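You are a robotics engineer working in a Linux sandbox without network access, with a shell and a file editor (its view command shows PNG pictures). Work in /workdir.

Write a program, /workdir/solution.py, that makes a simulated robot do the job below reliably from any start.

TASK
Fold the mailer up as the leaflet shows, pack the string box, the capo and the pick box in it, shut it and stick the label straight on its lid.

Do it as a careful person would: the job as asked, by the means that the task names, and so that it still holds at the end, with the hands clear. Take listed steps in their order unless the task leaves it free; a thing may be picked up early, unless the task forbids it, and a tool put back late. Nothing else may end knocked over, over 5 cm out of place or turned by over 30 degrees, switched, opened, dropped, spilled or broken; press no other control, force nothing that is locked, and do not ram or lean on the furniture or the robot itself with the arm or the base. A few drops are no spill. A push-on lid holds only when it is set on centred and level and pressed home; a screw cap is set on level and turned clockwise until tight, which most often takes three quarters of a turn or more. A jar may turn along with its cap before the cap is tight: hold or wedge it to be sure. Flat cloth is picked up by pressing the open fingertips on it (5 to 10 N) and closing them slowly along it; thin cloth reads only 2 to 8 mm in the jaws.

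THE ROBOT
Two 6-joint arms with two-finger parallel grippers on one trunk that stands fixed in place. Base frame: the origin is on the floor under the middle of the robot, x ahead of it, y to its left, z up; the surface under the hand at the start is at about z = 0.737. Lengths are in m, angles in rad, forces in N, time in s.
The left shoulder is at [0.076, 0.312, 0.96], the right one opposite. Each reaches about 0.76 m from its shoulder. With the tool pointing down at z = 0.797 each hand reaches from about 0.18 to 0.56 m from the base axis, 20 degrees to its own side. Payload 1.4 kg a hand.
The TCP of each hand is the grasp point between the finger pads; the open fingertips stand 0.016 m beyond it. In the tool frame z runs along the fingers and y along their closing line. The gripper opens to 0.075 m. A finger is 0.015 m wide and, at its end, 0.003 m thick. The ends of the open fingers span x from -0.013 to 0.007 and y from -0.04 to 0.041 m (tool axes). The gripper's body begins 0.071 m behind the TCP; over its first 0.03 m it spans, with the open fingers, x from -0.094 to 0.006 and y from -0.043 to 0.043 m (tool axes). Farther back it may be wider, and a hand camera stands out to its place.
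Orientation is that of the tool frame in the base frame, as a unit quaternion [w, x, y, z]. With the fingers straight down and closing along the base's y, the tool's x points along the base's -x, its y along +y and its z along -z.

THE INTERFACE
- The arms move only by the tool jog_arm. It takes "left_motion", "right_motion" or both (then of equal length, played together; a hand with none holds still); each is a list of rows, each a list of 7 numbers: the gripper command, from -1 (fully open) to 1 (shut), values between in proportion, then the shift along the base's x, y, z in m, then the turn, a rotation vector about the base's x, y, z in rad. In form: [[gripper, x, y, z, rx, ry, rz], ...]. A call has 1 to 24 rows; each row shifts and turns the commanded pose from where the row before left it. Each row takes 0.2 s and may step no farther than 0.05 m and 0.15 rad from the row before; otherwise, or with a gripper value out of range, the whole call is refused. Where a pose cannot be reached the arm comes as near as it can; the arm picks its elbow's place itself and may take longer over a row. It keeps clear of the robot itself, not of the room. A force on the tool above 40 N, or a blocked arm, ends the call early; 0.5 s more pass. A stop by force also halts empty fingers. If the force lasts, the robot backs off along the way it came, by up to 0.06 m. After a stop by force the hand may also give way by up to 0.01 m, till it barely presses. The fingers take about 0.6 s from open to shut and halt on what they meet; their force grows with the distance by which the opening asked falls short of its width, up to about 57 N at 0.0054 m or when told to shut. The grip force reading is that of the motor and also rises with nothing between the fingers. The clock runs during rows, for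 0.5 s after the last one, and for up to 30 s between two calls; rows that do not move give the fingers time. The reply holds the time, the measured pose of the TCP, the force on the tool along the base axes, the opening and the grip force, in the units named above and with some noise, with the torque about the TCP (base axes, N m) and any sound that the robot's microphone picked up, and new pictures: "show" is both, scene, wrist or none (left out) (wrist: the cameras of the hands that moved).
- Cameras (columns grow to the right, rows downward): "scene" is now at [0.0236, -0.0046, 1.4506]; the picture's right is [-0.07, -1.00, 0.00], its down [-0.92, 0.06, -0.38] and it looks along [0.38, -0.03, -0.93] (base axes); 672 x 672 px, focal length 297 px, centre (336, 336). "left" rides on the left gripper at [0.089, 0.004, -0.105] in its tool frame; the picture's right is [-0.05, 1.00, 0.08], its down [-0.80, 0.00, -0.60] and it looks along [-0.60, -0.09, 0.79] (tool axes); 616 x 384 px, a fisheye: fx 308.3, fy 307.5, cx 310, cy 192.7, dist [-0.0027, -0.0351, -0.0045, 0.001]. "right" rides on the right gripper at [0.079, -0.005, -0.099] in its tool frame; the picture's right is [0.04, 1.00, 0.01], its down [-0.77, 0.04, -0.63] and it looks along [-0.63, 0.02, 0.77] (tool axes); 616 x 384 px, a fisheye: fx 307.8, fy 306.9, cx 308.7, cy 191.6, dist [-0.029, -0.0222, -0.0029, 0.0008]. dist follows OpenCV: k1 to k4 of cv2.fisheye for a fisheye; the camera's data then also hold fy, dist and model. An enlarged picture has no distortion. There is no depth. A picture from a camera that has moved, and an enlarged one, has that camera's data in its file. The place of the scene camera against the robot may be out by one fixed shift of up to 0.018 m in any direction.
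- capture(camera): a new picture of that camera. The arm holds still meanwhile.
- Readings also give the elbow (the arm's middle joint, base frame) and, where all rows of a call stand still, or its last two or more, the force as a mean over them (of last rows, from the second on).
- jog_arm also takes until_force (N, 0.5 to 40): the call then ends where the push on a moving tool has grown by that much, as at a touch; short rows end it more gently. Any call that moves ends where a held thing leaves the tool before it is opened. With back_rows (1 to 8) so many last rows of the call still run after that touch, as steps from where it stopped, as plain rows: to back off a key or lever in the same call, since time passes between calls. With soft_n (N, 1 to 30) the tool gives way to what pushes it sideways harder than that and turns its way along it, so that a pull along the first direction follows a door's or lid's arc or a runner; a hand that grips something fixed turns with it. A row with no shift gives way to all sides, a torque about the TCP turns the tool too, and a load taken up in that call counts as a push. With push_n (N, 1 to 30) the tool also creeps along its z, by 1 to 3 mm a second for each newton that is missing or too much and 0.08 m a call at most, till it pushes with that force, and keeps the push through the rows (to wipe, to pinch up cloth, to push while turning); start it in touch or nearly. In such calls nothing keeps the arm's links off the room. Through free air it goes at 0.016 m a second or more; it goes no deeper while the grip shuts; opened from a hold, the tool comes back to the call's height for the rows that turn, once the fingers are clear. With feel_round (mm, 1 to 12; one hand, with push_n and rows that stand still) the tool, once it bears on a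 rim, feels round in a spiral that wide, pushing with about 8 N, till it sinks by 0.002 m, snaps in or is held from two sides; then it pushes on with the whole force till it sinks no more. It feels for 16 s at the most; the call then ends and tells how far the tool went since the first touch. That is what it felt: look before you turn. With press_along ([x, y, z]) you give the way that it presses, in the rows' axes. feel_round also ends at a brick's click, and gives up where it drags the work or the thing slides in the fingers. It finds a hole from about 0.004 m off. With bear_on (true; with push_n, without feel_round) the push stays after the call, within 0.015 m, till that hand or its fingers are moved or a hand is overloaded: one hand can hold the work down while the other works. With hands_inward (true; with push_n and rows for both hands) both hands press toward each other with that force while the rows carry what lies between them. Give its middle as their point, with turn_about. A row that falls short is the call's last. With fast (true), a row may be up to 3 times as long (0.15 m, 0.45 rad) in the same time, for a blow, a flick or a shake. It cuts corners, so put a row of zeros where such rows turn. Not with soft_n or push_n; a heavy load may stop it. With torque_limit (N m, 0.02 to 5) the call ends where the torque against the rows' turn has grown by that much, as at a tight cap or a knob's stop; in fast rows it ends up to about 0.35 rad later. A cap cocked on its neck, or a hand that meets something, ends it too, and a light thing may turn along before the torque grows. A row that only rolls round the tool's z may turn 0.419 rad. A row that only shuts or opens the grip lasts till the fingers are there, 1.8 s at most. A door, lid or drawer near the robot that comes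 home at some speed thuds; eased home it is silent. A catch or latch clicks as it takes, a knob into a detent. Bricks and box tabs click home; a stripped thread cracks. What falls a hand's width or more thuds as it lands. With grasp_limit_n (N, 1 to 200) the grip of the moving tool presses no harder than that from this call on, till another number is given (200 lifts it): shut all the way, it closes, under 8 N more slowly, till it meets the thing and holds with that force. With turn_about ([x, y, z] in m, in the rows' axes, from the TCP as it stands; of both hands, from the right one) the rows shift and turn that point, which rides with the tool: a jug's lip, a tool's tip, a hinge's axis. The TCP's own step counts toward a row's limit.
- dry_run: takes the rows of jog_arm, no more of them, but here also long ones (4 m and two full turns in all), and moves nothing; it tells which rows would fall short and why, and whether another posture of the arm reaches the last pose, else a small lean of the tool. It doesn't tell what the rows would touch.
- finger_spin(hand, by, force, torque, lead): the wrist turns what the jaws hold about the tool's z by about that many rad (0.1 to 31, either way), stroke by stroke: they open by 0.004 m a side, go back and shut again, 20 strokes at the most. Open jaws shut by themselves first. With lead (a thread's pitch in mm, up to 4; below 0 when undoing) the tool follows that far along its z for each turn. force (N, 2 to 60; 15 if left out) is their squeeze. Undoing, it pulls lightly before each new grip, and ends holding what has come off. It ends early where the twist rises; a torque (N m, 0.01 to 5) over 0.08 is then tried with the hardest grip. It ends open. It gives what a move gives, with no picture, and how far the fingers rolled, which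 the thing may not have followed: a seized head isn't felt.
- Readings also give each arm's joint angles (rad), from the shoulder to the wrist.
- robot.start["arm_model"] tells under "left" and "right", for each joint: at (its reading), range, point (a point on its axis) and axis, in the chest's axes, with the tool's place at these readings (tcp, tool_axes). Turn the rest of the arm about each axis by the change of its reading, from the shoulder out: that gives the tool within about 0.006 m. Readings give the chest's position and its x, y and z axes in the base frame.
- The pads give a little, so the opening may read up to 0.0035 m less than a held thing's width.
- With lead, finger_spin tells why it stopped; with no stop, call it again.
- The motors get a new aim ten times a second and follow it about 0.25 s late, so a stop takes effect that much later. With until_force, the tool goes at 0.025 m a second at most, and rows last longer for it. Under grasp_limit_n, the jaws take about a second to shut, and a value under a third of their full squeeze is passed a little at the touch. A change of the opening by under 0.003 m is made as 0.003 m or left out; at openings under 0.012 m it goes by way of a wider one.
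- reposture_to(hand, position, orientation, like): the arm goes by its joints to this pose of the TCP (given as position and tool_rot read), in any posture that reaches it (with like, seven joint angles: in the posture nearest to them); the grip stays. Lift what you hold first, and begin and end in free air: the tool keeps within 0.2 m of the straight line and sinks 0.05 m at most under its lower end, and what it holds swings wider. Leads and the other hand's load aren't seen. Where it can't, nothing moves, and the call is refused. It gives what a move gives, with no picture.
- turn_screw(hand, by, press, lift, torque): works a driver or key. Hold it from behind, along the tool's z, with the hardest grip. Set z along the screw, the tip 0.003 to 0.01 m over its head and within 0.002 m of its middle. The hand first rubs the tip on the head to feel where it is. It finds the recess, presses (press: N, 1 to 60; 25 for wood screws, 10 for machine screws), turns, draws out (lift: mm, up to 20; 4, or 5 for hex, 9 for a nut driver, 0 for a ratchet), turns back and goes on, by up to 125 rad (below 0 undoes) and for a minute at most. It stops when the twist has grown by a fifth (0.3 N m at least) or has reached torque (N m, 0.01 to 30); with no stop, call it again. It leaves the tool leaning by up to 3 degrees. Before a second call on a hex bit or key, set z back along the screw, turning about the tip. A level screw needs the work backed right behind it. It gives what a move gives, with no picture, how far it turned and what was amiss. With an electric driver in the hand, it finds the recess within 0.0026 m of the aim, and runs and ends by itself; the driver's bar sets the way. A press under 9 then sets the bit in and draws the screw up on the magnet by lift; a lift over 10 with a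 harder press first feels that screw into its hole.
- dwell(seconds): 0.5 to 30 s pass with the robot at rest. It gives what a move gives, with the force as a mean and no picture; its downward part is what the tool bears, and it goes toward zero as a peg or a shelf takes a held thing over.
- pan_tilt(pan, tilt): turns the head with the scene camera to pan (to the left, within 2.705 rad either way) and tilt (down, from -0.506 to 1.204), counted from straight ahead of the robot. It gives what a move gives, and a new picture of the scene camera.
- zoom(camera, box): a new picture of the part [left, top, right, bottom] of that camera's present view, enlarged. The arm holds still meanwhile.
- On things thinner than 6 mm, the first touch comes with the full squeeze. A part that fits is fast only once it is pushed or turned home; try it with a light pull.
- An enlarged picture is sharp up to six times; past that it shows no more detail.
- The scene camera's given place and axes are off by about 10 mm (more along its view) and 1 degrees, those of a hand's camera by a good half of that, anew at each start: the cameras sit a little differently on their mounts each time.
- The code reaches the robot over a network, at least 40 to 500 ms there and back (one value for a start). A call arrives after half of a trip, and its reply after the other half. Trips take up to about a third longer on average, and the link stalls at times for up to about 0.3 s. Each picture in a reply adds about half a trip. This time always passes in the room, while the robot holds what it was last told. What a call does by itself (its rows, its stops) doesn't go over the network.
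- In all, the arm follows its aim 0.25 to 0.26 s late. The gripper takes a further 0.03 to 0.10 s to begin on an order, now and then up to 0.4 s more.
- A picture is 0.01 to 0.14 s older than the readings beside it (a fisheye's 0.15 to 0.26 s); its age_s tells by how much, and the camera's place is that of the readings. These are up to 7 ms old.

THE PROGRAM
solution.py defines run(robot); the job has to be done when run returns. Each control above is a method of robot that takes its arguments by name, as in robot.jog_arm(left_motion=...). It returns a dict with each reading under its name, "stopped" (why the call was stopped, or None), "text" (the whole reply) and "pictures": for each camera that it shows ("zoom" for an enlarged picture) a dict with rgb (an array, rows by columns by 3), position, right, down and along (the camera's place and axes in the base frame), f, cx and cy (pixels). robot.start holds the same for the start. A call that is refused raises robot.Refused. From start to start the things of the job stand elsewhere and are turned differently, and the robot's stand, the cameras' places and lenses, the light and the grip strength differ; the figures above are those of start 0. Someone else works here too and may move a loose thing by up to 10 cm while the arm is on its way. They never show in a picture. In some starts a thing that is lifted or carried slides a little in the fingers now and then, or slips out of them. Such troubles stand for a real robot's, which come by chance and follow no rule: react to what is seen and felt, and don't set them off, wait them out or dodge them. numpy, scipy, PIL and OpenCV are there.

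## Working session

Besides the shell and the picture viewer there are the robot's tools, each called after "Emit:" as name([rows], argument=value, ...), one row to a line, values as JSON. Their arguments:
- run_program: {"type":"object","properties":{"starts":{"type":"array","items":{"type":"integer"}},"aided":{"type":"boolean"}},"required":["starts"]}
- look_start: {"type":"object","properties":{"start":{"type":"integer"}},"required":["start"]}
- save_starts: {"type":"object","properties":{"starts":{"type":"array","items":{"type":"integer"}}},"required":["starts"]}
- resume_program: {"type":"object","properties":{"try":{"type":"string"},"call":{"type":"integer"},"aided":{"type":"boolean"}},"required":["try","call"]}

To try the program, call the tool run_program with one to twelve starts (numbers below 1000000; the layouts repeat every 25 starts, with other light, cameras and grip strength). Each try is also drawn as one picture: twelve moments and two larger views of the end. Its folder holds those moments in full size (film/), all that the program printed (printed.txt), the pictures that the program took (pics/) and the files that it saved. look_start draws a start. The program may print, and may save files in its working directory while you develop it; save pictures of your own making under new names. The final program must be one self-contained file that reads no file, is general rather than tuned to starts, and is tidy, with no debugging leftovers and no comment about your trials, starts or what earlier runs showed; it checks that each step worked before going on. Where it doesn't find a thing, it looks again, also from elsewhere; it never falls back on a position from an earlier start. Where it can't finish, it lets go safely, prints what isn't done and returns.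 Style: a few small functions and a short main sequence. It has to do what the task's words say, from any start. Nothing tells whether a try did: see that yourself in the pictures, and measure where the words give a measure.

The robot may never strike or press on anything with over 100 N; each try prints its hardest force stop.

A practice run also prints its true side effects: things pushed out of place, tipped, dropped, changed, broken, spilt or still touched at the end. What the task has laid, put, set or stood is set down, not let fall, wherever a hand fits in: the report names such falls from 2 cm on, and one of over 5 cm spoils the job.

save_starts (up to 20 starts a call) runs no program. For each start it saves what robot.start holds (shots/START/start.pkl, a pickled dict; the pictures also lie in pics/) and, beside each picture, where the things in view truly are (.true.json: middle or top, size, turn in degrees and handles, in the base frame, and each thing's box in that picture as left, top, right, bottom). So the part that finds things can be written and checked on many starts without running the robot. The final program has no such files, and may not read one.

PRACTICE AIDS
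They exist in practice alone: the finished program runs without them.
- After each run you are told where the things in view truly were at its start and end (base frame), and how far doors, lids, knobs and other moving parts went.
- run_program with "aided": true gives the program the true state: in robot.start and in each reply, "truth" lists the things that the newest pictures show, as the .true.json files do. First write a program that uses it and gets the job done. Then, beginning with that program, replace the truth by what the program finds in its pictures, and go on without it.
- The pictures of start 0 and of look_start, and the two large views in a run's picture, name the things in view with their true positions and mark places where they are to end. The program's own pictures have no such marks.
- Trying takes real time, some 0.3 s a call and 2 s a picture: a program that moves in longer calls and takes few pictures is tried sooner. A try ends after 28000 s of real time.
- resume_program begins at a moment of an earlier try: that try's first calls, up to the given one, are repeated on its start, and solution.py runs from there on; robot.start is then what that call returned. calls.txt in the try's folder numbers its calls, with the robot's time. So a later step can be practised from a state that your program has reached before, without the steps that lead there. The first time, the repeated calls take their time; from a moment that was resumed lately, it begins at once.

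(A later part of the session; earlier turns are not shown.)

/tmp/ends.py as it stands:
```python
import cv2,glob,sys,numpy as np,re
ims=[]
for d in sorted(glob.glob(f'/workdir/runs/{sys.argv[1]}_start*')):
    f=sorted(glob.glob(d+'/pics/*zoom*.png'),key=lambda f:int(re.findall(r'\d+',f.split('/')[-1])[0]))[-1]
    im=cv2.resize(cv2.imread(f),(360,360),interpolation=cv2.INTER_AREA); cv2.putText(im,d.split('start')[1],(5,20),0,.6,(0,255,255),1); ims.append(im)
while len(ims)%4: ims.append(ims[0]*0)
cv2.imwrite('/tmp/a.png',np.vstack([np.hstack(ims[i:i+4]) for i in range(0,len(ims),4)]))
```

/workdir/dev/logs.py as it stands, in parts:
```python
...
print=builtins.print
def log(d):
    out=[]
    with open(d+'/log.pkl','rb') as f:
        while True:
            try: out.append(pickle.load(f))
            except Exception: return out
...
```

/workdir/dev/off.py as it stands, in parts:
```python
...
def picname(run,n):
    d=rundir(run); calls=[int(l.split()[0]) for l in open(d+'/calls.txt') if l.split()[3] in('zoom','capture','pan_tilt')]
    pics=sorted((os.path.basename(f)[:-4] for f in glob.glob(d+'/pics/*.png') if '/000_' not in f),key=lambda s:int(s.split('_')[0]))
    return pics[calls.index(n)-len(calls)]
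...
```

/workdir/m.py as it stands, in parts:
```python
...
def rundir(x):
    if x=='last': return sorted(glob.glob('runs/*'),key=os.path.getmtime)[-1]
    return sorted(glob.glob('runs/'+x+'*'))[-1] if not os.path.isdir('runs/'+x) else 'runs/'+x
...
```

```bash
cd /workdir && ./tr 135_start164 2>&1 | tail -70 | cut -c1-220
```

```text
449 - right side wall 0
449 plan 54 7s r[195 -8 25] t10@-53 c@-91 | l[-95 -50 73] t26@-90 c@-90
463 prised err [-2 3 0] innerL=94 innerR=2 outerR=4 topL=86 topR=3
469 prised err [-2 3 0] innerR=14 topR=69
473 peak err [-3 3 0] bearR=104 fearR=104 innerR=12 outerR=-0 topR=157
477 peak err [-3 4 0] bearR=93 fearR=88 innerR=-2 outerR=68 topR=35
478 done F29/11 err [-3 4 0] innerR=2 topR=60
482 look (0.442 0.097 -80) innerL=92~96
482 - right side wall 1
482 plan 11 1s r[124 -32 79] t28@-81 c@-93 | l[-95 -50 73] t26@-90 c@-90
498 ! stopped in row 18 (right hand): the held thing left the tool; the commanded pose is now th []
502 ! ['heard: click, click']
505 done F28/27 bearR=90 fearR=90 innerL=88 innerR=98 outerR=90 topL=92 topR=81
511 look (0.442 0.094 -81) innerL=88~96 topL=92~84
512 look (0.442 0.094 -81) innerL=88~96 topL=92~84
542 - packing 0
542 pick string box l off 20 gap 69 [-330 30 11] t25@-3 c@-3
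550 carry cost 44 top 145
553 ! stopped in row 12 (left hand): the held thing left the tool; the commanded pose is now the []
556 packing: the fingers are empty
558 done F2/2 
562 look (0.441 0.094 -81) innerL=88~96 topL=92~84
572 - packing 1
572 pick pick box l off 0 gap 52 [-395 163 11] t36@-2 c@-17
583 carry cost 22 top 130
591 done F4/2 
593 look (0.441 0.094 -81) innerL=88~96 topL=92~84
601 slot True [-54. 5. 12.] yaw 90 tilt 0
601 - packing 2
601 packing: no hand reaches what is left
603 done F2/2 
605 look (0.441 0.094 -81) innerL=88~96 topL=92~84
614 - packing 3
614 packing: no hand reaches what is left
616 done F2/2 
618 look (0.441 0.094 -81) innerL=88~96 topL=92~84
627 - packing 4
627 packing: no hand reaches what is left
629 done F2/1 
631 look (0.441 0.094 -81) innerL=88~96 topL=92~84
640 - packing 5
640 packing: no hand reaches what is left
642 done F1/2 
644 look (0.441 0.094 -81) innerL=88~96 topL=92~84
653 - packing 6
653 packing: no hand reaches what is left
655 done F1/1 
657 look (0.441 0.094 -81) innerL=88~96 topL=92~84
666 - packing 7
666 packing: no hand reaches what is left
668 done F2/2 
670 look (0.441 0.094 -81) innerL=88~96 topL=92~84
679 - packing 8
679 packing: no hand reaches what is left
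681 done F2/2 
683 look (0.441 0.094 -81) innerL=88~96 topL=92~84
692 - packing 9
692 packing: no hand reaches what is left
694 done F1/2 
696 look (0.441 0.094 -81) innerL=88~96 topL=92~84
705 - packing 10
705 packing: no hand reaches what is left
707 done F2/1 
709 look (0.441 0.094 -81) innerL=88~96 topL=92~84
718 - packing 11
718 packing: no hand reaches what is left
720 done F1/2 
722 look (0.441 0.094 -81) innerL=88~96 topL=92~84
731 ERROR FAILED packing the string box, the capo and the pick box: Trouble('packing does not work') [('pack', 2074), ('persist', 1571)]
731 END FAILED packing the string box, the capo and the pick box: Trouble('packing does not work') t=1309 real 2635 cpu 357 MB 304
```

Emit:
run_program(starts=[173,174], aided=false)

```text
start 173: the program ran to its end; ended at 1552 s after 778 calls; force stops 0; side effects: none; picture: runs/136_start173/film.png
truly, at the start (base frame, m): mailer middle [0.414, -0.147, 0.738], turned -119.0 degrees; string box middle [0.437, 0.191, 0.75], turned -104.0 degrees; mailer inside top [0.417, -0.149, 0.739], turned -119.0 degrees; capo middle [0.519, 0.175, 0.752], turned -101.0 degrees; pick box middle [0.593, 0.142, 0.751], turned 8.0 degrees; label middle [0.387, -0.447, 0.811], turned -103.0 degrees; black player clock key middle [0.269, 0.617, 0.782], slid to -0.0 (shut 0.0, open 0.003); clock reset key middle [0.215, 0.628, 0.78], slid to -0.0 (shut 0.0, open 0.003); chess clock middle [0.215, 0.628, 0.749], turned 168.0 degrees; mailer right front ear middle [0.278, -0.211, 0.738], turned to -0.0 degrees (shut 90.0, open 0.0); white player clock key middle [0.161, 0.64, 0.782], slid to -0.0 (shut 0.0, open 0.003); mailer right outer wall middle [0.353, -0.257, 0.738], turned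 to 0.0 degrees (shut 90.0, open 0.0); mailer front wall middle [0.336, -0.104, 0.738], turned to 0.0 degrees (shut 90.0, open 0.0); mailer right wall top middle [0.338, -0.284, 0.738], turned to 0.0 degrees (shut 90.0, open 0.0); mailer right inner wall middle [0.323, -0.311, 0.738], turned to 0.0 degrees (shut 90.0, open 0.0); mailer right back ear middle [0.431, -0.296, 0.738], turned to 0.0 degrees (shut 90.0, open 0.0)
truly, at the end (base frame, m): mailer middle [0.412, -0.042, 0.738], turned -75.0 degrees; string box middle [0.436, -0.095, 0.748], turned 15.0 degrees; mailer inside top [0.416, -0.041, 0.739], turned -75.0 degrees; capo middle [0.415, -0.042, 0.751], turned 15.0 degrees; pick box middle [0.407, 0.013, 0.749], turned 14.0 degrees; label middle [0.418, -0.057, 0.792], turned -75.0 degrees; black player clock key middle [0.269, 0.617, 0.782], slid to -0.0 (shut 0.0, open 0.003); clock reset key middle [0.215, 0.628, 0.78], slid to -0.0 (shut 0.0, open 0.003); chess clock middle [0.215, 0.628, 0.749], turned 168.0 degrees; label feeder middle [0.424, -0.455, 0.774], turned -103.0 degrees; empty can middle [-0.046, -0.75, 0.955], turned 169.0 degrees; empty can middle [-0.129, -0.734, 0.955], turned 169.0 degrees; mailer right front ear middle [0.403, -0.142, 0.764], turned to 89.5 degrees (shut 90.0, open 0.0)
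truly, parts that move: black player clock key slides from 0 (shut) to 3 (open) mm: -0 at the start, -0 to -0 on the way, -0 at the end; clock reset key slides from 0 (shut) to 3 (open) mm: -0 at the start, -0 to -0 on the way, -0 at the end; mailer right front ear turns from 90 (shut) to 0 (open) degrees: -0 at the start, -26.5 to 168.7 on the way, 89.5 at the end; white player clock key slides from 0 (shut) to 3 (open) mm: -0 at the start, -0 to -0 on the way, -0 at the end; mailer right outer wall turns from 90 (shut) to 0 (open) degrees: 0 at the start, 0 to 90.5 on the way, 89.5 at the end; mailer front wall turns from 90 (shut) to 0 (open) degrees: 0 at the start, 0 to 145.7 on the way, 89.2 at the end; mailer right wall top turns from 90 (shut) to 0 (open) degrees: 0 at the start, -0.2 to 157.2 on the way, 82.1 at the end; mailer right inner wall turns from 90 (shut) to 0 (open) degrees: 0 at the start, -5.7 to 110 on the way, 97.1 at the end

start 174: the program ran to its end; ended at 1486 s after 770 calls; force stops 0; side effects: none; picture: runs/136_start174/film.png
truly, at the start (base frame, m): mailer middle [0.423, 0.059, 0.742], turned -178.0 degrees; string box middle [0.37, 0.367, 0.757], turned -98.0 degrees; mailer inside top [0.423, 0.055, 0.744], turned -178.0 degrees; capo middle [0.458, 0.36, 0.758], turned -95.0 degrees; pick box middle [0.548, 0.366, 0.756], turned 167.0 degrees; label middle [0.429, -0.332, 0.816], turned -93.0 degrees; black player clock key middle [0.188, 0.698, 0.79], slid to -0.0 (shut 0.0, open 0.003); clock reset key middle [0.13, 0.701, 0.788], slid to -0.0 (shut 0.0, open 0.003); label feeder middle [0.467, -0.334, 0.778], turned -93.0 degrees; white player clock key middle [0.072, 0.703, 0.79], slid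 to -0.0 (shut 0.0, open 0.003); chess clock middle [0.13, 0.701, 0.755], turned 177.0 degrees; mailer tuck flap middle [0.434, -0.201, 0.742], turned to -0.0 degrees (shut 90.0, open 0.0); mailer right lid wing middle [0.323, -0.124, 0.742], turned to 0.0 degrees (shut 90.0, open 0.0); spares tray middle [0.458, 0.36, 0.747], turned -95.0 degrees; mailer lid middle [0.43, -0.118, 0.742], turned to 0.0 degrees (shut 90.0, open 0.0); sandwich press switch middle [0.526, -0.731, 0.929], turned to -7.0 degrees (shut -7.0, open 7.0)
truly, at the end (base frame, m): mailer middle [0.449, -0.002, 0.742], turned -81.0 degrees; mailer inside top [0.453, -0.001, 0.744], turned -81.0 degrees; pick box middle [0.449, 0.055, 0.754], turned -173.0 degrees; label middle [0.463, -0.019, 0.797], turned -81.0 degrees; label feeder middle [0.467, -0.334, 0.778], turned -93.0 degrees; chess clock middle [0.13, 0.701, 0.755], turned 177.0 degrees; empty can middle [0.052, -0.674, 0.959], turned 179.0 degrees; spares tray middle [0.458, 0.36, 0.747], turned -95.0 degrees; empty can middle [-0.033, -0.673, 0.959], turned 179.0 degrees; mailer right front ear middle [0.43, -0.101, 0.769], turned to 89.5 degrees (shut 90.0, open 0.0); mailer right wall top middle [0.464, -0.096, 0.798], turned to 82.5 degrees (shut 90.0, open 0.0); mailer right outer wall middle [0.464, -0.099, 0.77], turned to 89.5 degrees (shut 90.0, open 0.0); mailer right inner wall middle [0.463, -0.092, 0.771], turned to 96.7 degrees (shut 90.0, open 0.0); mailer right lid wing middle [0.462, -0.088, 0.775], turned to 88.9 degrees (shut 90.0, open 0.0)
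truly, parts that move: black player clock key slides from 0 (shut) to 3 (open) mm: -0 at the start, -0 to -0 on the way, -0 at the end; clock reset key slides from 0 (shut) to 3 (open) mm: -0 at the start, -0 to -0 on the way, -0 at the end; white player clock key slides from 0 (shut) to 3 (open) mm: -0 at the start, -0 to -0 on the way, -0 at the end; mailer tuck flap turns from 90 (shut) to 0 (open) degrees: -0 at the start, -10.5 to 146.1 on the way, 88.4 at the end; mailer right lid wing turns from 90 (shut) to 0 (open) degrees: 0 at the start, -0.2 to 145.5 on the way, 88.9 at the end; mailer lid turns from 90 (shut) to 0 (open) degrees: 0 at the start, -1.1 to 91.1 on the way, 91.1 at the end; sandwich press switch turns from -7 (shut) to 7 (open) degrees: -7 at the start, -7 to -7 on the way, -7 at the end; mailer right front ear turns from 90 (shut) to 0 (open) degrees: -0 at the start, -73.2 to 167.5 on the way, 89.5 at the end
```

```bash
cd /workdir && cat runs/136_start173/printed.txt runs/136_start174/printed.txt | tail -20; python3 /tmp/ends.py 136
```

```text
(no output)
```

View /tmp/a.png

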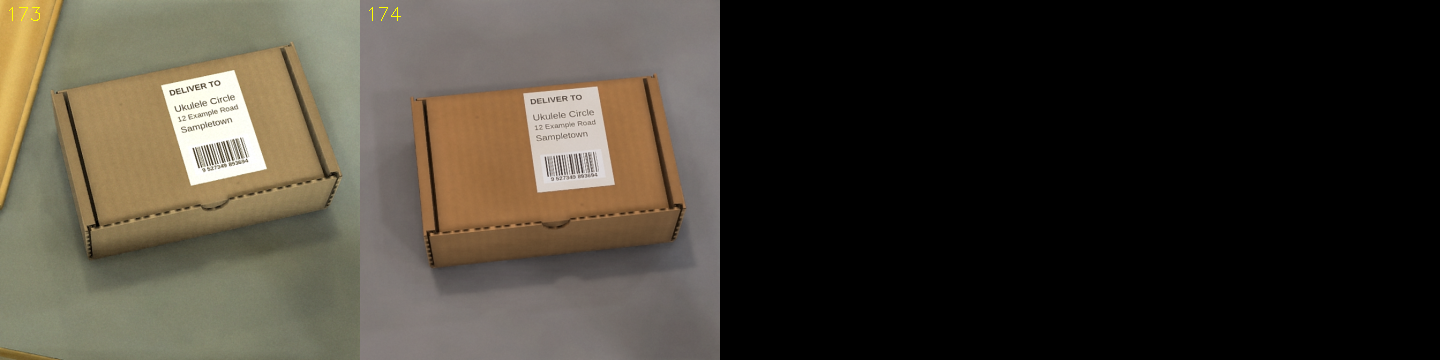

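```bash
cd /workdir && cat src/j_pack.py
```

```text
# ---------------------------------------------------------------- packing

SLOT = {"string box": 52, "capo": -2, "pick box": -54}      # where each thing goes, along u (mm)


def pick_options(thing):
    """Ways to take a thing by its sides; off its middle or with a narrow opening they need less room."""
    middle, axes, half = thing
    for quarter, lean, side, along, spare in product(range(4), (-30, -15, 0, 15, 25, 35), (0, -7, 7, -14, 14), (0, -0.45, 0.45), (26, 12)):
        width, base = 2 * half[1 - quarter % 2], axes @ rot(UP * quarter * np.pi / 2)
        grip = Pose(middle + base @ [along * half[quarter % 2], 0, 0.007 - half[2]], rot(base[:, 0] * rad(side)) @ base @ rot([0, -rad(lean), 0]) @ DOWN)
        ready = grip.moved(gap=min(width + spare / 1000, OPEN))
        if width < 0.063:
            yield (lean / 25) ** 2 + (side / 5) ** 2 + 3 * (quarter % 2) + 15 * abs(along) + (26 - spare) / 3, Way(
                near=[ready.moved(UP * h) for h in (0.075, 0.022)], take=[ready, grip], lift=[grip.moved(UP * h) for h in (0.025, 0.085)])


def place_options(rig, thing, grip, u):
    """Ways to set a thing that is held in this grip down in the mailer, its length from front to back, with room in front for the tuck flap."""
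    across, level = np.arctan2(*(rig.way(0, 1) @ thing.axes)[1::-1]), unit(grip.R[:, 1] * LEVEL)
    width, upright = 2 * thing.half @ np.abs(level @ thing.axes), rot(np.cross(grip.R[:, 1], level)) @ grip.R
    for v, turn in product((8, 2, -4, -12), (rot(UP * across), rot(UP * (across + np.pi)))):
        place = Pose(rig.at(u, v, CARD + 7 + abs(u) / 25) + turn @ (grip.p - thing.middle) * LEVEL, rot(rig.way(0, -1) * u / 440) @ turn @ upright)
        yield (8 - v) / 10 + short(57 + v - thing.half[0] * 1000, 21, 2.5), Way(
            near=[place.moved(UP * h) for h in (0.08, 0.026)], lower=[place], leave=[place.moved(UP * h, gap=width + 0.007) for h in (0, 0.07)])


def is_over_mailer(rig, point, margin=0):
    return (np.abs(rig.local(point)[:2]) - margin < (95, 62)).all()


def packing_plans(rig, name, loose):
    """Costs, hands and ways to take a thing so that it can be set down in the mailer, where that is now or after a move."""
    obstacles, card, picks = rig.obstacles, rig.world.card(), list(pick_options(loose[name]))
    packed = {k: Block(rig.at(u, 6, 11), frame(UP, x=rig.way(0, 1)), A(ITEMS[k][0]) / 2) for k, u in SLOT.items()}
    rig.obstacles = {k: block for k, block in {**packed, **obstacles, **loose}.items() if k not in (name, "tray")}
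    rated = {hand: rig.rate(hand, picks, card)[0] for hand in HANDS}
    rig.obstacles = obstacles
    for hand, costs in rated.items():
        R, t = motion(rig.world.place(), FOR_SIDES - [0, 0.08 * SIDE[hand], 0])
        for k in np.argsort(costs)[:min(150, np.isfinite(costs).sum())]:
            places = list(place_options(rig, loose[name], picks[k][1].take[1], SLOT[name]))
            elsewhere = rig.rate(hand, [(dislike + 15, way.carried(R, t)) for dislike, way in places], card @ R.T + t)[0].min()
            yield costs[k] + min(rig.rate(hand, places, card)[0].min(), elsewhere, 200), hand, picks[k][1]


def check_grip(rig, hand):
    if rig.gap(hand) < 0.015:
        raise Trouble("the fingers are empty")


def pick_up(rig, name, thing, hand, way):
    """Take a thing, if the hand's camera sees it where it was; gives the way that the hand took."""
    rig.travel({hand: way[0]})
    seen = find_item(name, rig.view(hand), thing.middle * LEVEL + rig.at(0, 0) * UP, 0.08)
    make_sure(rig, is_near(seen, thing), thing.middle)
    way = way.carried(np.eye(3), ((seen or thing).middle - thing.middle) * LEVEL)
    rig.move({hand: way.near})
    rig.settle(hand)
    rig.move({hand: way.take[:1]}, step=0.012)
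    if rig.miss(hand)[2] < -0.01:
        raise Trouble("a finger comes down on something")
    rig.move({hand: way.take[1:]}, wait=6, grasp_limit_n=10)
    rig.move({hand: way.lift}, step=0.02)
    check_grip(rig, hand)
    return way


def carry(rig, thing, hand, to):
    """Carry a thing up to the mailer, low over the table where there is room; gives the rest of the way to a pose."""
    arm, start, shares = rig.arms[hand], rig.goal[hand], np.linspace(0, 1, 21)[1:, None]
    q0, q1 = arm.inverse(start.p, start.R), arm.inverse(to.p, to.R)
    line, turns = start.p + shares * (to.p - start.p), arm.forward(q0 + shares * (q1 - q0))[1]
    bulge = np.interp(shares, (0, 0.2, 0.8, 1), (0, 1, 1, 0))
    options = [((high / 0.012) ** 2 + (near / 0.06) ** 2, [*map(Pose, line + bulge * (high * UP + near * rig.way(0, -1)), turns), to])
               for high, near in product((0.02, 0.035, 0.05, 0.09), (0, 0.04, 0.08, 0.12))]
    ways = rig.weigh({hand: (options, rig.world.card())}, thing.half[0], least=70)[1]
    if not ways:
        rig.travel({hand: to}, thing.half[0])
        return []
    way, rig.trim[hand] = ways[hand][::2], np.zeros(3)
    beside = [is_over_mailer(rig, pose.p, 45) for pose in way].index(True)
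    rig.move({hand: way[:beside]})
    return way[beside:]


def put_one_in(rig, loose):
    """Pack the next thing, or another one if that is much easier to take or has fallen into the mailer."""
    plans = [(cost + 6 * k - 300 * is_over_mailer(rig, loose[name].middle), name, hand, way)
             for k, name in enumerate(loose) for cost, hand, way in packing_plans(rig, name, loose)]
    if not plans:
        raise Trouble("no hand reaches what is left")
    _, name, hand, pick = min(plans, key=lambda plan: plan[0])
    thing = loose[name]
    place = make_room(rig, lambda: {hand: (list(place_options(rig, thing, pick.take[1], SLOT[name])), rig.world.card())}, FOR_SIDES)[hand]
    pick = pick_up(rig, name, thing, hand, pick)
    try:
        rest = carry(rig, thing, hand, place[0])
        check_mailer(rig)
    except Trouble:
        check_grip(rig, hand)
        rig.travel({hand: pick[-1]}, thing.half[0])
        rig.move({hand: pick[::-1]}, step=0.012)
        raise
    check_grip(rig, hand)
    rig.move({hand: rest + place.near}, step=0.03)
    rig.settle(hand)
    check_grip(rig, hand)
    rig.move({hand: place.lower}, step=0.01)
    rig.move({hand: place.leave}, step=0.015)
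    loose[name] = None


def shows_in_slot(rig, name, view):
    """Whether a thing's colour stands out at its place in the mailer."""
    slot = A([rig.at(SLOT[name] + u, v, 22) for u, v in product(range(-24, 25, 2), repeat=2)])
    low, high = np.percentile(sample(tint(name, view), view.project(slot)), (7, 93))
    return high > max(0.03, low + 0.28)


def pack(rig):
    loose = {name: rig.obstacles[name] for name in SLOT}        # None for a thing that has just been set down

    def all_are_in(_):
        look(rig)
        view = rig.close_view(rig.at(0, 0), 0.15)
        for name, thing in list(loose.items()):
            if not thing and shows_in_slot(rig, name, view):
                del loose[name]
            else:
                loose[name] = locate(rig, name, thing.middle if thing else rig.at(0, 0))
            rig.obstacles.pop(name, None)
        rig.obstacles.update({name: thing for name, thing in loose.items() if not is_over_mailer(rig, thing.middle)})
        return not loose
    all_are_in(0)
    persist(rig, "packing", lambda _: put_one_in(rig, loose), all_are_in, 12)
    rig.world.packed = True
```

```bash
cd /workdir && sed -n '545,560p' runs/135_start164/calls.txt | cut -c1-250; ls runs/135_start164/pics | awk -F_ '{print $1"_"$2}' | tail -150 | head -60 | tr '\n' ' '; cat /tmp/v2.py; cat /tmp/seq.py; cat dev/logs.py
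```

```text
545 1070.1 s capture
546 1071.6 s jog_arm
547 1072.4 s jog_arm
548 1073.4 s jog_arm
549 1077.2 s jog_arm
550 1078.7 s jog_arm
551 1081.2 s jog_arm
552 1081.2 s zoom
553 1085.4 s jog_arm
554 1086.3 s jog_arm
555 1087.1 s jog_arm
556 1087.9 s jog_arm
557 1089.9 s jog_arm
558 1091.3 s jog_arm
559 1096.2 s jog_arm
560 1097.0 s reposture_to
650_zoom.json 650_zoom.png 651_zoom.json 651_zoom.png 652_zoom.json 652_zoom.png 654_zoom.json 654_zoom.png 656_zoom.json 656_zoom.png 660_zoom.json 660_zoom.png 661_zoom.json 661_zoom.png 663_zoom.json 663_zoom.png 664_zoom.json 664_zoom.png 665_zoom.json 665_zoom.png 667_zoom.json 667_zoom.png 669_zoom.json 669_zoom.png 674_zoom.json 674_zoom.png 675_zoom.json 675_zoom.png 677_zoom.json 677_zoom.png 678_zoom.json 678_zoom.png 679_zoom.json 679_zoom.png 681_zoom.json 681_zoom.png 683_zoom.json 683_zoom.png 687_zoom.json 687_zoom.png 688_zoom.json 688_zoom.png 690_zoom.json 690_zoom.png 691_zoom.json 691_zoom.png 692_zoom.json 692_zoom.png 694_zoom.json 694_zoom.png 696_zoom.json 696_zoom.png 700_zoom.json 700_zoom.png 701_zoom.json 701_zoom.png 703_zoom.json 703_zoom.png 704_zoom.json 704_zoom.png exec(open('/workdir/dev/logs.py').read())
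ims=[]
for a in sys.argv[1:]:
    run,n=a.split(':'); f=glob.glob(f'{rundir(run)}/pics/{picname(run,int(n))}*.png')[0]
    im=cv2.imread(f); im=cv2.resize(im,(im.shape[1]*480//im.shape[0],480),interpolation=cv2.INTER_AREA); cv2.putText(im,a,(5,20),0,.6,(0,255,255),1); ims.append(im)
cv2.imwrite('/tmp/a.png',np.hstack(ims))
import cv2,glob,sys,numpy as np
ims=[]
for n in sys.argv[2:]:
    f=glob.glob(f'/workdir/runs/{sys.argv[1]}/pics/{n}_*.png')[0]
    im=cv2.resize(cv2.imread(f),(400,400),interpolation=cv2.INTER_AREA); cv2.putText(im,n,(5,20),0,.6,(0,255,255),1); ims.append(im)
while len(ims)%4: ims.append(ims[0]*0)
cv2.imwrite('/tmp/a.png',np.vstack([np.hstack(ims[i:i+4]) for i in range(0,len(ims),4)]))
exec(open('/workdir/dev/off.py').read())
print=builtins.print
def log(d):
    out=[]
    with open(d+'/log.pkl','rb') as f:
        while True:
            try: out.append(pickle.load(f))
            except Exception: return out
def ang(r):
    T=r['now'].get('truth') or []; T=T['things'] if isinstance(T,dict) else T
    return {SHORT[k['name'][7:]]:k['now'] for k in T if k['name'].startswith('mailer') and 'now' in k}
def at_call(run,n):
    d=rundir(run); rig=load(run,max(m for m in (int(f.split('_')[-1][:-4]) for f in glob.glob(d+'/mark_*')) if m<=n)); r=[r for r in log(d) if r['n']==n][0]
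    rig.now.update(r['now']); rig.world.x=r['x'].copy(); rig.goal={h:Pose(*g) for h,g in r['goal'].items()}; return rig,r
def nearest(rig,h):
    p,R=_pose(rig,h); out=[]
    for name,(Q,t) in rig.world.panels().items():
        X=(PANEL_POINTS[name]@Q.T+t-p)@R
        d=[np.linalg.norm(np.maximum(np.maximum(b.min(0)-X,X-b.max(0)),0),axis=1).min() for b in hand_blocks(rig.gap(h))]
        if min(d)<.012: out.append('%s %.0f/b%d'%(name,min(d)*1000,np.argmin(d)))
    c=rig.arms[h].balls(rig.arms[h].inverse(p,R)[None],A([rig.gap(h)]))[0]
    for name,b in rig.obstacles.items():
        D=b.distance(c)-RADII
        if D.min()<.02: out.append('%s %.0f/%d'%(name,D.min()*1000,D.argmin()))
    return describe(rig,Pose(p,R))+' '+' '.join(out)
```

```bash
cd /workdir && cat src/f_find.py
```

```text
# ---------------------------------------------------------------- finding things

TABLE = 0.74        # the table's height, to within 0.015 m
LABEL_HEIGHT = 0.0744
# The things to pack: size, and weights of log red, green and blue whose least sum marks the colour.
ITEMS = {"string box": ((0.086, 0.043, 0.020), [(1, -1, 0), (0.6, 0, -0.6)]),
         "pick box": ((0.055, 0.038, 0.020), [(-1, 1, 0), (0, 1, -1)]),
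         "capo": ((0.070, 0.040, 0.022), [(-1, 0, 1), (0, -1, 1)])}
NAME_FIELD = A([0.885, 0.455, 1])       # the share of their length and width that the white field on top takes up


def rectangle(length, width, n=8):
    """Points along a rectangle's sides and their outward normals."""
    s = (np.arange(n) + 0.5) / n - 0.5
    rows = A([(length * (a / 2 + b * t), width * (b / 2 + a * t), 0, a, b, 0) for a, b in ((1, 0), (0, 1), (-1, 0), (0, -1)) for t in s])
    return rows[:, :3], rows[:, 3:]


def search_outline(view, image, outline, near, within, yaws, step=0.005):
    """Score, place and yaw where a level outline, within (x, y) of a point, best matches steps down in an image."""
    grid = np.stack(np.meshgrid(np.arange(-0.1, 1.2, step), np.arange(-0.9, 1.1, step), near[2:], indexing="ij"), -1)[:, :, 0]
    uv = view.project(grid)
    slope = np.stack(np.gradient(cv2.GaussianBlur(sample(image, uv), (0, 0), 1.2)), -1) * view.sees(uv)[..., None]
    slope = (slope / (np.linalg.norm(slope, axis=-1, keepdims=True) + 0.03)).astype(np.float32)
    allowed = (np.abs(grid - near)[..., :2] < within).all(-1)
    n, found = int(np.linalg.norm(outline[0], axis=1).max() / step) + 1, []
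    for yaw in yaws:
        points, normals = (a @ rot(UP * yaw).T[:, :2] for a in outline)
        kernel = np.zeros((2 * n + 1, 2 * n + 1, 2), np.float32)
        np.add.at(kernel, tuple((np.round(points / step).astype(int) + n).T), -normals / len(points))
        score = sum(cv2.filter2D(slope[..., k], -1, kernel[..., k]) for k in (0, 1)) * allowed
        found.append((score.max(), grid.reshape(-1, 3)[score.argmax()], yaw))
    return max(found, key=lambda f: f[0])


def from_above(view, image, centre, far, step):
    """A level grid of points around centre, and what an image shows at them."""
    grid = centre + np.stack(np.meshgrid(*[np.arange(-far, far, step)] * 2, 0), -1)[:, :, 0]
    uv = view.project(grid)
    return grid, np.where(view.sees(uv), sample(image, uv), image.min())


def find_rectangles(view, image, size, centre, far):
    """The level rectangles of about this size, around centre and at its height, that are bright in an image; the plainest first."""
    step, found = max(far / 400, size[1] / 100), []
    grid, plan = from_above(view, image, centre, far, step)
    for level in np.arange(np.percentile(image, 20), plan.max(), 0.03):
        for outline in cv2.findContours((plan > level).astype(np.uint8), cv2.RETR_LIST, cv2.CHAIN_APPROX_SIMPLE)[0]:
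            if not 0.7 < -cv2.contourArea(outline, True) * step ** 2 / np.prod(size) < 1.5:
                continue
            corner = outline.min((0, 1)) - 1
            solid = cv2.fillPoly(np.zeros(np.ptp(outline, (0, 1))[::-1] + 3, np.uint8), [outline - corner], 1)
            solid = np.argwhere(cv2.morphologyEx(solid, cv2.MORPH_OPEN, disc(size[1] / 4 / step)).T) + corner
            (x, y), (a, b), yaw = cv2.minAreaRect(solid if len(solid) else corner[None])
            sides = A([max(a, b), min(a, b), 0]) * step
            if np.abs(sides[:2] / size - 1).max() < 0.17 and len(solid) > 0.9 * (a + 0.5) * (b + 0.5):
                found.append(Block(grid[0, 0] + [x * step, y * step, 0], rot(UP * rad((yaw + 90 * (a >= b)) % 180 - 90)), sides / 2))
    groups = {tuple(k for k, b in enumerate(found) if np.linalg.norm(b.middle - a.middle) < size[1] / 2) for a in found}
    return [found[group[len(group) // 2]] for group in sorted(groups, key=len, reverse=True) if len(group) > 2]


def find_label(view, centre, far):
    """Find a white rectangle of the label's size with a darker ground all round it."""
    white = whiteness(view.rgb)
    for label in find_rectangles(view, white, (0.09, 0.06), centre + UP * LABEL_HEIGHT, far):
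        rim, out = (a @ label.axes.T for a in rectangle(*2 * label.half[:2]))
        paper, ground = (sample(white, view.project(label.middle + rim + by * out)) for by in (-0.003, 0.004))
        if np.percentile(paper - ground, 20) > 0.2:
            return label


def tint(name, view):
    return (np.log(view.rgb + 8.0) @ A(ITEMS[name][1]).T).min(2)


def find_item(name, view, centre, far, roughly=False):
    """Find a box by the white field on its top and the colour of its rim. Roughly, a top that glares all over will do."""
    size, white, colour, found = A(ITEMS[name][0]), whiteness(view.rgb), tint(name, view), [(0, None)]
    top, depth = centre + UP * (size[2] + 0.004), UP * size / 2
    fields = find_rectangles(view, white, (size * NAME_FIELD)[:2], top, far)
    boxes = [Block(b.middle + b.axes[:, 1] * side * b.half[1] - depth, b.axes, b.half / NAME_FIELD + depth) for b in fields for side in (0.66, -0.66)]
    if roughly:
        boxes += [Block(b.middle - depth, b.axes, b.half + depth) for b in find_rectangles(view, white, size[:2], top, far)]
    for box in boxes:
        rim, out = (a @ box.axes.T for a in rectangle(*2 * box.half[:2] - 0.004))
        rim += box.middle - np.outer(np.sign(((view.p - box.middle - rim) * out).sum(1)), depth)
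        tints = sample(colour, view.project(rim))
        if np.percentile(tints, 75) > 0.2:
            found.append((tints.mean(), box))
    return max(found, key=lambda f: f[0])[1]


def find_by_colour(rig, name, view, centre, far):
    """Find a box, on whichever long face it lies, where its outline best covers its colour. The mailer may hide a part of it."""
    colour, size, step = tint(name, view), A(ITEMS[name][0]), 0.002
    colour = np.clip((colour - max(0.05, np.percentile(colour, 95))) / 0.2, 0, 1)
    for reach in (far, 0.09):
        (grid, plan), sight, found = from_above(view, colour, centre, reach, step), centre - view.p, []
        hidden = 1.0 * (rig.world.card_along(view.p, grid.reshape(-1, 3)).reshape(plan.shape) < 0.98)
        for turn, half in product(rot(np.outer(rad(np.arange(-90, 90, 5)), UP)), (size / 2, size[[0, 2, 1]] / 2)):
            corners = A(list(product((-1, 1), (-1, 1), (0, 2)))) * half @ turn.T
            outline = (corners - corners[:, 2:] * sight / sight[2])[:, :2] / step
            shape = cv2.fillConvexPoly(np.zeros((81, 81)), cv2.convexHull(np.int32(outline + 40.5)), 1)
            around = cv2.dilate(shape, disc(15)) - cv2.dilate(shape, disc(5))
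            score = cv2.filter2D(plan, -1, shape - 2 * around) / np.sqrt(cv2.filter2D(1 - 0.7 * hidden, -1, shape))
            found.append((score.max(), Block(grid.reshape(-1, 3)[score.argmax()] + UP * half, turn, half)))
        score, box = max(found, key=lambda f: f[0])
        centre = box.middle - UP * box.half
    return box if score > 7.5 else None


def locate(rig, name, near):
    """Find a thing with the head's camera: first near a place, then all over the table, with the arms here and there."""
    spots = sorted(([0.52, y, 0] for y in (0.65, 0.35, 0.05, -0.25, -0.55)), key=lambda spot: abs(spot[1] - near[1]))
    for swing, count, roughly in ((0.9, 2, False), (-0.4, 5, False), (0.9, 5, True), (0.3, 5, True)):
        rig.park(swing)
        for centre in A([near * LEVEL] + spots[:count]) + rig.at(0, 0) * UP:
            view = rig.close_view(centre, 0.25)
            found = find_label(view, centre, 0.27) if name == "label" else find_item(name, view, centre, 0.27, roughly)
            if found:
                return found
    rig.park()
    halfway = rig.at(0, 0) + (near - rig.at(0, 0)) * LEVEL / 2
    found = name in ITEMS and find_by_colour(rig, name, rig.close_view(halfway, 0.28), halfway, 0.3)
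    if not found:
        raise Trouble(f"the {name} is not to be seen")
    return found


def find_border(view, image, length, near, within, yaws):
    """The space beyond the line across the table, near a point, at which an image steps up."""
    line = np.outer(np.linspace(-0.5, 0.5, 41), [0, length, 0])
    _, middle, yaw = search_outline(view, image, (line, 0 * line + [-1, 0, 0]), near, within, yaws)
    return Block(middle + rot(UP * yaw) @ [0.5, 0, 0], rot(UP * yaw), A([0.5, length, 0.3]))


def note_label(rig, label):
    rig.obstacles["label"] = label
    rig.obstacles["feeder"] = Block(label.middle + label.axes @ [0.038, 0, -0.037], label.axes, A([0.06, 0.061, 0.037]))
    free = max(0.24, (label.middle - TRUNK_TOP[0]) @ label.axes[:, 1])
    rig.obstacles["room"] = Block(label.middle - label.axes @ [0, free + 0.5, 0], label.axes, A([1, 0.5, 0.23]))


def survey(rig):
    """Find what stands on the table, and its front edge."""
    things, middle = rig.obstacles, rig.at(0, 0)
    note_label(rig, locate(rig, "label", middle + [0.09, -0.31, 0]))
    near = middle + [0.05, 0.33, 0]
    for name in ITEMS:
        things[name] = locate(rig, name, near)
        near = things[name].middle * LEVEL + middle * UP
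    view, row = rig.close_view(near, 0.25), things["pick box"].middle - things["string box"].middle
    trays = [tray for tray in find_rectangles(view, brownness(view.rgb), (0.28, 0.17), near + UP * 0.005, 0.25) if tray.distance(near) < 0.02]
    tray = trays[0] if trays else Block(near, frame(UP, x=row), A([0.15, 0.095, 0]))
    things["tray"] = tray._replace(half=tray.half + UP * 0.005)
    view, ahead = rig.close_view(middle + [0.1, 0, 0], 0.5), things["label"].axes[:, 0]
    yaws = np.arcsin(ahead[1]) + rad(np.arange(-6, 7, 1.5))
    rig.table = find_border(view, -brownness(view.rgb), 0.8, middle - [0.17, 0, 0], (0.11, 0.01), yaws)
    things["leaflet"] = find_border(view, whiteness(view.rgb), 0.36, rig.table.middle, (0.04, 0.08), yaws)


def note_colours(rig):
    """Note how the card looks to the head's camera, and how the room does without the blank."""
    head = rig.head = rig.view("scene")
    blank = cv2.resize(rig.world.sketch(head)[..., 0], head.rgb.shape[1::-1])
    head.card = np.median(tinge(head.rgb)[blank == 255], axis=0)
    head.room = tinge(cv2.inpaint(head.rgb, cv2.dilate(blank, disc(5)), 5, cv2.INPAINT_TELEA))


def find_blank(rig):
    """Lay the cut pattern on the blank in the head's pictures."""
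    world, cut = rig.world, ~EDGE_CREASE & ~EDGE_SLIT & (EDGE_PANEL > 0)
    outline = EDGE_POINT[cut], np.cross(EDGE_WAY[cut], UP)
    rig.park(0.3)
    for swing in (0.9, 0.9, 0.3):
        view = rig.turn_head(0, 1.15)
        _, middle, yaw = search_outline(view, brownness(view.rgb), outline, A([0.47, 0, TABLE]), (0.28, 0.45), rad(np.arange(-270, 90, 3)))
        world.reset(world.BOX, [*middle, 0, 0, yaw], [0.03, 0.03, 0.012, 0, 0, 0.06])
        rig.obstacles.setdefault("room", Block(A([0, min(middle[1], 0) - 0.97, TABLE]), np.eye(3), A([1, 0.5, 0.3])))
        rig.park(swing)
        if world.see(rig.close_view(rig.at(0, 60), 0.29), WIDE):
            return
    raise Trouble("the flat mailer is not to be seen")


def calibrate(rig, hand):
    """Show the blank to a hand's camera from many sides, to learn where that hand truly is."""
    world, arm, poses = rig.world, rig.arms[hand], []
    for (u, v), (tilt, R) in product(((-50, 0), (50, 0), (0, 60), (0, 130)), LEANS):
        sight = R @ [-0.089, 0, 0.121]
        if tilt < 50 and sight[2] < -0.09:
            poses.append(Pose(rig.at(u, v) + sight * 0.09 / sight[2], R, OPEN))
    cost, balls = rig.rate(hand, [(0, [pose]) for pose in poses], world.card())
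    poses = [pose for pose, c, room in zip(poses, cost, rig.room(balls) - RADII) if c < 0.5 and room.min() > 0.05]
    joints = A([arm.inverse(pose.p, pose.R) for pose in poses]) * [1.5, 1, 1, 1, 1.5, 0.7]
    visited, views = [np.linalg.norm(joints - joints.mean(0), axis=1).argmin()], []
    while len(views) < 8 and len(visited) < 14:
        with suppress(Trouble):
            rig.travel({hand: poses[visited[-1]], OTHER[hand]: rig.parked(OTHER[hand])})
            view = rig.view(hand)
            if world.see(view, WIDE, world.search_turn(view)):
                views.append(view)
        apart = np.linalg.norm(joints[:, None] - joints[visited], axis=2)
        visited.append((apart.min(1) - 0.25 * apart[:, -1]).argmax())
    return len(views) > 5 and world.see_fingertips(views)


def get_bearings(rig):
    """Find everything and learn the errors of the arms and cameras, over again if the blank does not stay where it was."""
    for _ in range(3):
        rig.world = World(rig.arms)
        find_blank(rig)
        survey(rig)
        if all(calibrate(rig, hand) for hand in HANDS):
            rig.park()
            if rig.world.see(rig.close_view(rig.at(0, 60), 0.29)):
                rig.world.reset(slice(None), rig.world.x, 0)
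                rig.world.fix(lid=0, tuck=0, wingL=0, wingR=0)
                note_colours(rig)
                return survey(rig)
    raise Trouble("the cameras do not agree on where the blank lies")


def look(rig, *searches):
    """Find the mailer again with the head's camera. Each search holds, for some creases, the angles to choose from."""
    world, start = rig.world, rig.world.x.copy()
    for least, far, swing in ((0.53, 120, 1.2), (0.5, 280, 1.2), (0.45, 280, 0.6), (0.33, 0, 0)):
        if world.find(rig.close_view(rig.at(0, 50, 30), 0.275), *searches, least=least):
            return
        world.x = start.copy()
        if far > 200:
            world.release("lid")
        if far:
            rig.park(swing)
            view = rig.close_view(rig.at(0, 50, 30), 0.25 + far / 1000)
            walls = [{name: range(0, 101, 3)} for name in ("front", "back", "lid") if name not in world.locked and far > 200]
            world.find(view, *walls, *searches, slides=list(world.likely_slides(view, far)))
    raise Trouble("the mailer is not to be made out")
```

```bash
cd /workdir && cat > /tmp/p1.py <<'E'
exec(open('/workdir/dev/logs.py').read())
d=rundir('135_start164')
for r in log(d):
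    if 545<=r['n']<=616:
        T=r['now'].get('truth') or []; T=T['things'] if isinstance(T,dict) else T
        s=[(k['name'],np.round(k.get('middle'),3).tolist(),k.get('turn'),k.get('size')) for k in T if k['name'] in ('string box',)]
        print(r['n'],r.get('name') or r.get('call') or '', np.round(r['now'].get('left_position'),3), r['now'].get('left_finger_gap'), s)
E
python3 /tmp/p1.py | cut -c1-200 | awk 'NR<22 || NR%6==0'; ls runs/135_start164/pics | grep png | awk -F_ '$1>540 && $1<620 {print $1"_"$2}' | tr '\n' ' '
```

```text
543_right.png 564_zoom.png 565_zoom.png 566_zoom.png 567_zoom.png 568_zoom.png 569_zoom.png 570_zoom.png 572_zoom.png 573_zoom.png 574_zoom.png 575_zoom.png 576_zoom.png 577_zoom.png 580_zoom.png 581_zoom.png 582_zoom.png 583_zoom.png 584_zoom.png 585_zoom.png 587_zoom.png 588_zoom.png 589_zoom.png 590_zoom.png 591_zoom.png 592_zoom.png 594_zoom.png 596_zoom.png 599_left.png 606_zoom.png 616_zoom.png 617_zoom.png 618_zoom.png 619_zoom.png Traceback (most recent call last):
  File "/tmp/p1.py", line 6, in <module>
    s=[(k['name'],np.round(k.get('middle'),3).tolist(),k.get('turn'),k.get('size')) for k in T if k['name'] in ('string box',)]
                  ~~~~~~~~^^^^^^^^^^^^^^^^^^^
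    return _wrapfunc(a, 'round', decimals=decimals, out=out)
    return _wrapit(obj, method, *args, **kwds)
    result = getattr(arr, method)(*args, **kwds)
TypeError: unsupported operand type(s) for *: 'NoneType' and 'float'
```

```bash
cd /workdir && cat > /tmp/p1.py <<'E'
exec(open('/workdir/dev/logs.py').read())
d=rundir('135_start164')
last=None
for r in log(d):
    if 545<=r['n']<=616:
        T=r['now'].get('truth') or []; T=T['things'] if isinstance(T,dict) else T
        s=[{a:b for a,b in k.items() if a not in('name','box','handles')} for k in T if k['name'] in ('string box',)]
        if s!=last or r['n']<560: print(r['n'], picname('135_start164',r['n']) if r['n'] in (545,552,562,570,571,593,600) else '', np.round(r['now'].get('left_position'),3), r['now'].get('left_finger_gap'), s)
        last=s
E
python3 /tmp/p1.py | cut -c1-260 | head -40
```

```text
545 599_left [0.4 0.4 0.8] 0.0696 [{'centre': [0.42, 0.445, 0.751], 'size': [0.089, 0.044, 0.02], 'yaw': -84.0, 'tilt': 0, 'foot_top_z': [0.74, 0.761]}]
546  [0.4 0.4 0.8] 0.0696 [{'centre': [0.42, 0.445, 0.751], 'size': [0.089, 0.044, 0.02], 'yaw': -84.0, 'tilt': 0, 'foot_top_z': [0.74, 0.761]}]
547  [0.4 0.4 0.8] 0.0696 [{'centre': [0.42, 0.445, 0.751], 'size': [0.089, 0.044, 0.02], 'yaw': -84.0, 'tilt': 0, 'foot_top_z': [0.74, 0.761]}]
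548  [0.4 0.4 0.8] 0.0696 [{'centre': [0.42, 0.445, 0.751], 'size': [0.089, 0.044, 0.02], 'yaw': -84.0, 'tilt': 0, 'foot_top_z': [0.74, 0.761]}]
549  [0.4 0.4 0.8] 0.0432 [{'centre': [0.418, 0.445, 0.751], 'size': [0.089, 0.044, 0.02], 'yaw': -85.0, 'tilt': 0, 'foot_top_z': [0.74, 0.761]}]
550  [0.4 0.4 0.8] 0.0432 [{'centre': [0.417, 0.445, 0.833], 'size': [0.089, 0.044, 0.02], 'yaw': -85.0, 'tilt': 0, 'foot_top_z': [0.822, 0.843]}]
551  [0.4 0.2 0.9] 0.0432 [{'centre': [0.399, 0.264, 0.884], 'size': [0.089, 0.044, 0.02], 'yaw': -123.0, 'tilt': 3, 'foot_top_z': [0.871, 0.897]}]
552 606_zoom [0.4 0.2 0.9] 0.0432 [{'centre': [0.399, 0.264, 0.884], 'size': [0.089, 0.044, 0.02], 'yaw': -123.0, 'tilt': 3, 'foot_top_z': [0.871, 0.897]}]
553  [0.4 0.  0.8] 0.0146 [{'centre': [0.436, 0.078, 0.76], 'size': [0.089, 0.044, 0.02], 'yaw': -159.0, 'tilt': 90, 'foot_top_z': [0.739, 0.782]}]
554  [0.4 0.  0.8] 0.0 [{'centre': [0.436, 0.078, 0.76], 'size': [0.089, 0.044, 0.02], 'yaw': -159.0, 'tilt': 90, 'foot_top_z': [0.739, 0.782]}]
555  [0.4 0.  0.8] 0.0 [{'centre': [0.436, 0.078, 0.76], 'size': [0.089, 0.044, 0.02], 'yaw': -159.0, 'tilt': 90, 'foot_top_z': [0.739, 0.782]}]
556  [0.4 0.  0.8] 0.0 [{'centre': [0.436, 0.078, 0.76], 'size': [0.089, 0.044, 0.02], 'yaw': -159.0, 'tilt': 90, 'foot_top_z': [0.739, 0.782]}]
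557  [0.4 0.  0.8] 0.015 [{'centre': [0.436, 0.078, 0.76], 'size': [0.089, 0.044, 0.02], 'yaw': -159.0, 'tilt': 90, 'foot_top_z': [0.739, 0.782]}]
558  [0.4 0.  0.8] 0.015 [{'centre': [0.436, 0.078, 0.76], 'size': [0.089, 0.044, 0.02], 'yaw': -159.0, 'tilt': 90, 'foot_top_z': [0.739, 0.782]}]
559  [0.2 0.5 1. ] 0.075 [{'centre': [0.436, 0.078, 0.76], 'size': [0.089, 0.044, 0.02], 'yaw': -159.0, 'tilt': 90, 'foot_top_z': [0.739, 0.782]}]
```

```bash
cd /workdir && python3 /tmp/v2.py 135_start164:562 135_start164:600 135_start164:598; ls runs/135_start164/mark_*; grep -n "def load" -A25 dev/off.py; grep -n "def mockrig" -A25 dev/*.py | head -60
```

```text
runs/135_start164/mark_0.pkl
runs/135_start164/mark_104.pkl
runs/135_start164/mark_136.pkl
runs/135_start164/mark_177.pkl
runs/135_start164/mark_220.pkl
runs/135_start164/mark_279.pkl
runs/135_start164/mark_280.pkl
runs/135_start164/mark_297.pkl
runs/135_start164/mark_313.pkl
runs/135_start164/mark_330.pkl
runs/135_start164/mark_348.pkl
runs/135_start164/mark_375.pkl
runs/135_start164/mark_408.pkl
runs/135_start164/mark_449.pkl
runs/135_start164/mark_482.pkl
runs/135_start164/mark_511.pkl
runs/135_start164/mark_542.pkl
runs/135_start164/mark_572.pkl
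runs/135_start164/mark_601.pkl
runs/135_start164/mark_614.pkl
runs/135_start164/mark_627.pkl
runs/135_start164/mark_640.pkl
runs/135_start164/mark_653.pkl
runs/135_start164/mark_666.pkl
runs/135_start164/mark_679.pkl
runs/135_start164/mark_692.pkl
runs/135_start164/mark_705.pkl
runs/135_start164/mark_718.pkl
runs/135_start164/mark_731.pkl
runs/135_start164/mark_79.pkl
runs/135_start164/mark_80.pkl
8:def load(run,name):
9-    global STATE
10-    d=rundir(run) if run!='mock' else '/tmp/mock'
11-    STATE=[base64.b64encode(zlib.compress(open(f'{d}/mark_{name}.pkl','rb').read()))]; r=restore(Mock(int(d.split('start')[-1])%25 if run!='mock' else 13)); r.offline=1; return r
12-def picture(rig,run,pic):
13-    f=glob.glob(f'{rundir(run)}/pics/{pic}*.png')[0]; d=json.load(open(f[:-3]+'json')); d['rgb']=A(Image.open(f).convert('RGB'))
14-    n=f[:-4].split('_')[-1]; return View(d,'scene' if n=='zoom' else n,rig.now,rig.arms)
15-def mockrig(n):
16-    rig=RIG[0]=Rig(Mock(n)); rig.stage=''; mock_bearings(rig); return rig
17-def records(run):
18-    out=[]
19-    with open(rundir(run)+'/data.pkl','rb') as f:
20-        while True:
21-            try: out.append(dict(pickle.load(f),run=run))
22-            except EOFError: return out
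23-def stage(rig,r):
24-    rig.now.update(r['now']); rig.world.x,rig.world.P=r['x'].copy(),r['P'].copy(); rig.n=r['n']; v=rig.world.aim(picture(rig,r['run'],picname(r['run'],r['n'])))
25-    if v.name=='scene' and not os.environ.get('NOBD'):
26-        h=head_of(rig,r['run']); v.card=h.card; v.room=cv2.remap(h.room,((np.stack(np.meshgrid(*map(np.arange,v.rgb.shape[1::-1])),-1)-v.centre)/v.f*h.f+h.centre).astype(np.float32),None,cv2.INTER_LINEAR)
27-    return v
28-HEADS={}
29-def head_of(rig,run):
30-    if run in HEADS: return HEADS[run]
31-    d=rundir(run); m=sorted(int(f.split('_')[-1][:-4]) for f in glob.glob(d+'/mark_*'))[1]; keep=RIG[0],dict(TRUTH); r=load(run,m); RIG[0]=keep[0]; TRUTH.update(keep[1])
32-    calls=[l.split() for l in open(d+'/calls.txt')][:m]
33-    ref=picname(run,[int(c[0]) for c in calls if c[3]=='capture'][-1])
dev/off.py:15:def mockrig(n):
dev/off.py-16-    rig=RIG[0]=Rig(Mock(n)); rig.stage=''; mock_bearings(rig); return rig
dev/off.py-17-def records(run):
dev/off.py-18-    out=[]
dev/off.py-19-    with open(rundir(run)+'/data.pkl','rb') as f:
dev/off.py-20-        while True:
dev/off.py-21-            try: out.append(dict(pickle.load(f),run=run))
dev/off.py-22-            except EOFError: return out
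dev/off.py-23-def stage(rig,r):
dev/off.py-24-    rig.now.update(r['now']); rig.world.x,rig.world.P=r['x'].copy(),r['P'].copy(); rig.n=r['n']; v=rig.world.aim(picture(rig,r['run'],picname(r['run'],r['n'])))
dev/off.py-25-    if v.name=='scene' and not os.environ.get('NOBD'):
dev/off.py-26-        h=head_of(rig,r['run']); v.card=h.card; v.room=cv2.remap(h.room,((np.stack(np.meshgrid(*map(np.arange,v.rgb.shape[1::-1])),-1)-v.centre)/v.f*h.f+h.centre).astype(np.float32),None,cv2.INTER_LINEAR)
dev/off.py-27-    return v
dev/off.py-28-HEADS={}
dev/off.py-29-def head_of(rig,run):
dev/off.py-30-    if run in HEADS: return HEADS[run]
dev/off.py-31-    d=rundir(run); m=sorted(int(f.split('_')[-1][:-4]) for f in glob.glob(d+'/mark_*'))[1]; keep=RIG[0],dict(TRUTH); r=load(run,m); RIG[0]=keep[0]; TRUTH.update(keep[1])
dev/off.py-32-    calls=[l.split() for l in open(d+'/calls.txt')][:m]
dev/off.py-33-    ref=picname(run,[int(c[0]) for c in calls if c[3]=='capture'][-1])
dev/off.py-34-    if 'scene' in ref: h=picture(r,run,ref)
dev/off.py-35-    else:
dev/off.py-36-        h=picture(r,run,picname(run,[int(c[0]) for c in calls if c[3]=='pan_tilt'][-1])); w=picture(r,run,picname(run,m))
dev/off.py-37-        uv=(np.stack(np.meshgrid(*map(np.arange,h.rgb.shape[1::-1])),-1)-h.centre)/h.f*w.f+w.centre; ins=w.sees(uv,0)
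dev/off.py-38-        h.rgb=np.where(ins[...,None],cv2.remap(w.rgb,uv.astype(np.float32),None,cv2.INTER_LINEAR),h.rgb)
dev/off.py-39-    r.view=lambda n:h; h.blank=cv2.resize(r.world.sketch(h)[..., 0], h.rgb.shape[1::-1]); note_colours(r)
dev/off.py-40-    HEADS.clear(); HEADS[run]=r.head; return r.headTraceback (most recent call last):
  File "/tmp/v2.py", line 4, in <module>
    run,n=a.split(':'); f=glob.glob(f'{rundir(run)}/pics/{picname(run,int(n))}*.png')[0]
                                                          ~~~~~~~^^^^^^^^^^^^
  File "<string>", line 44, in picname
ValueError: 600 is not in list
```

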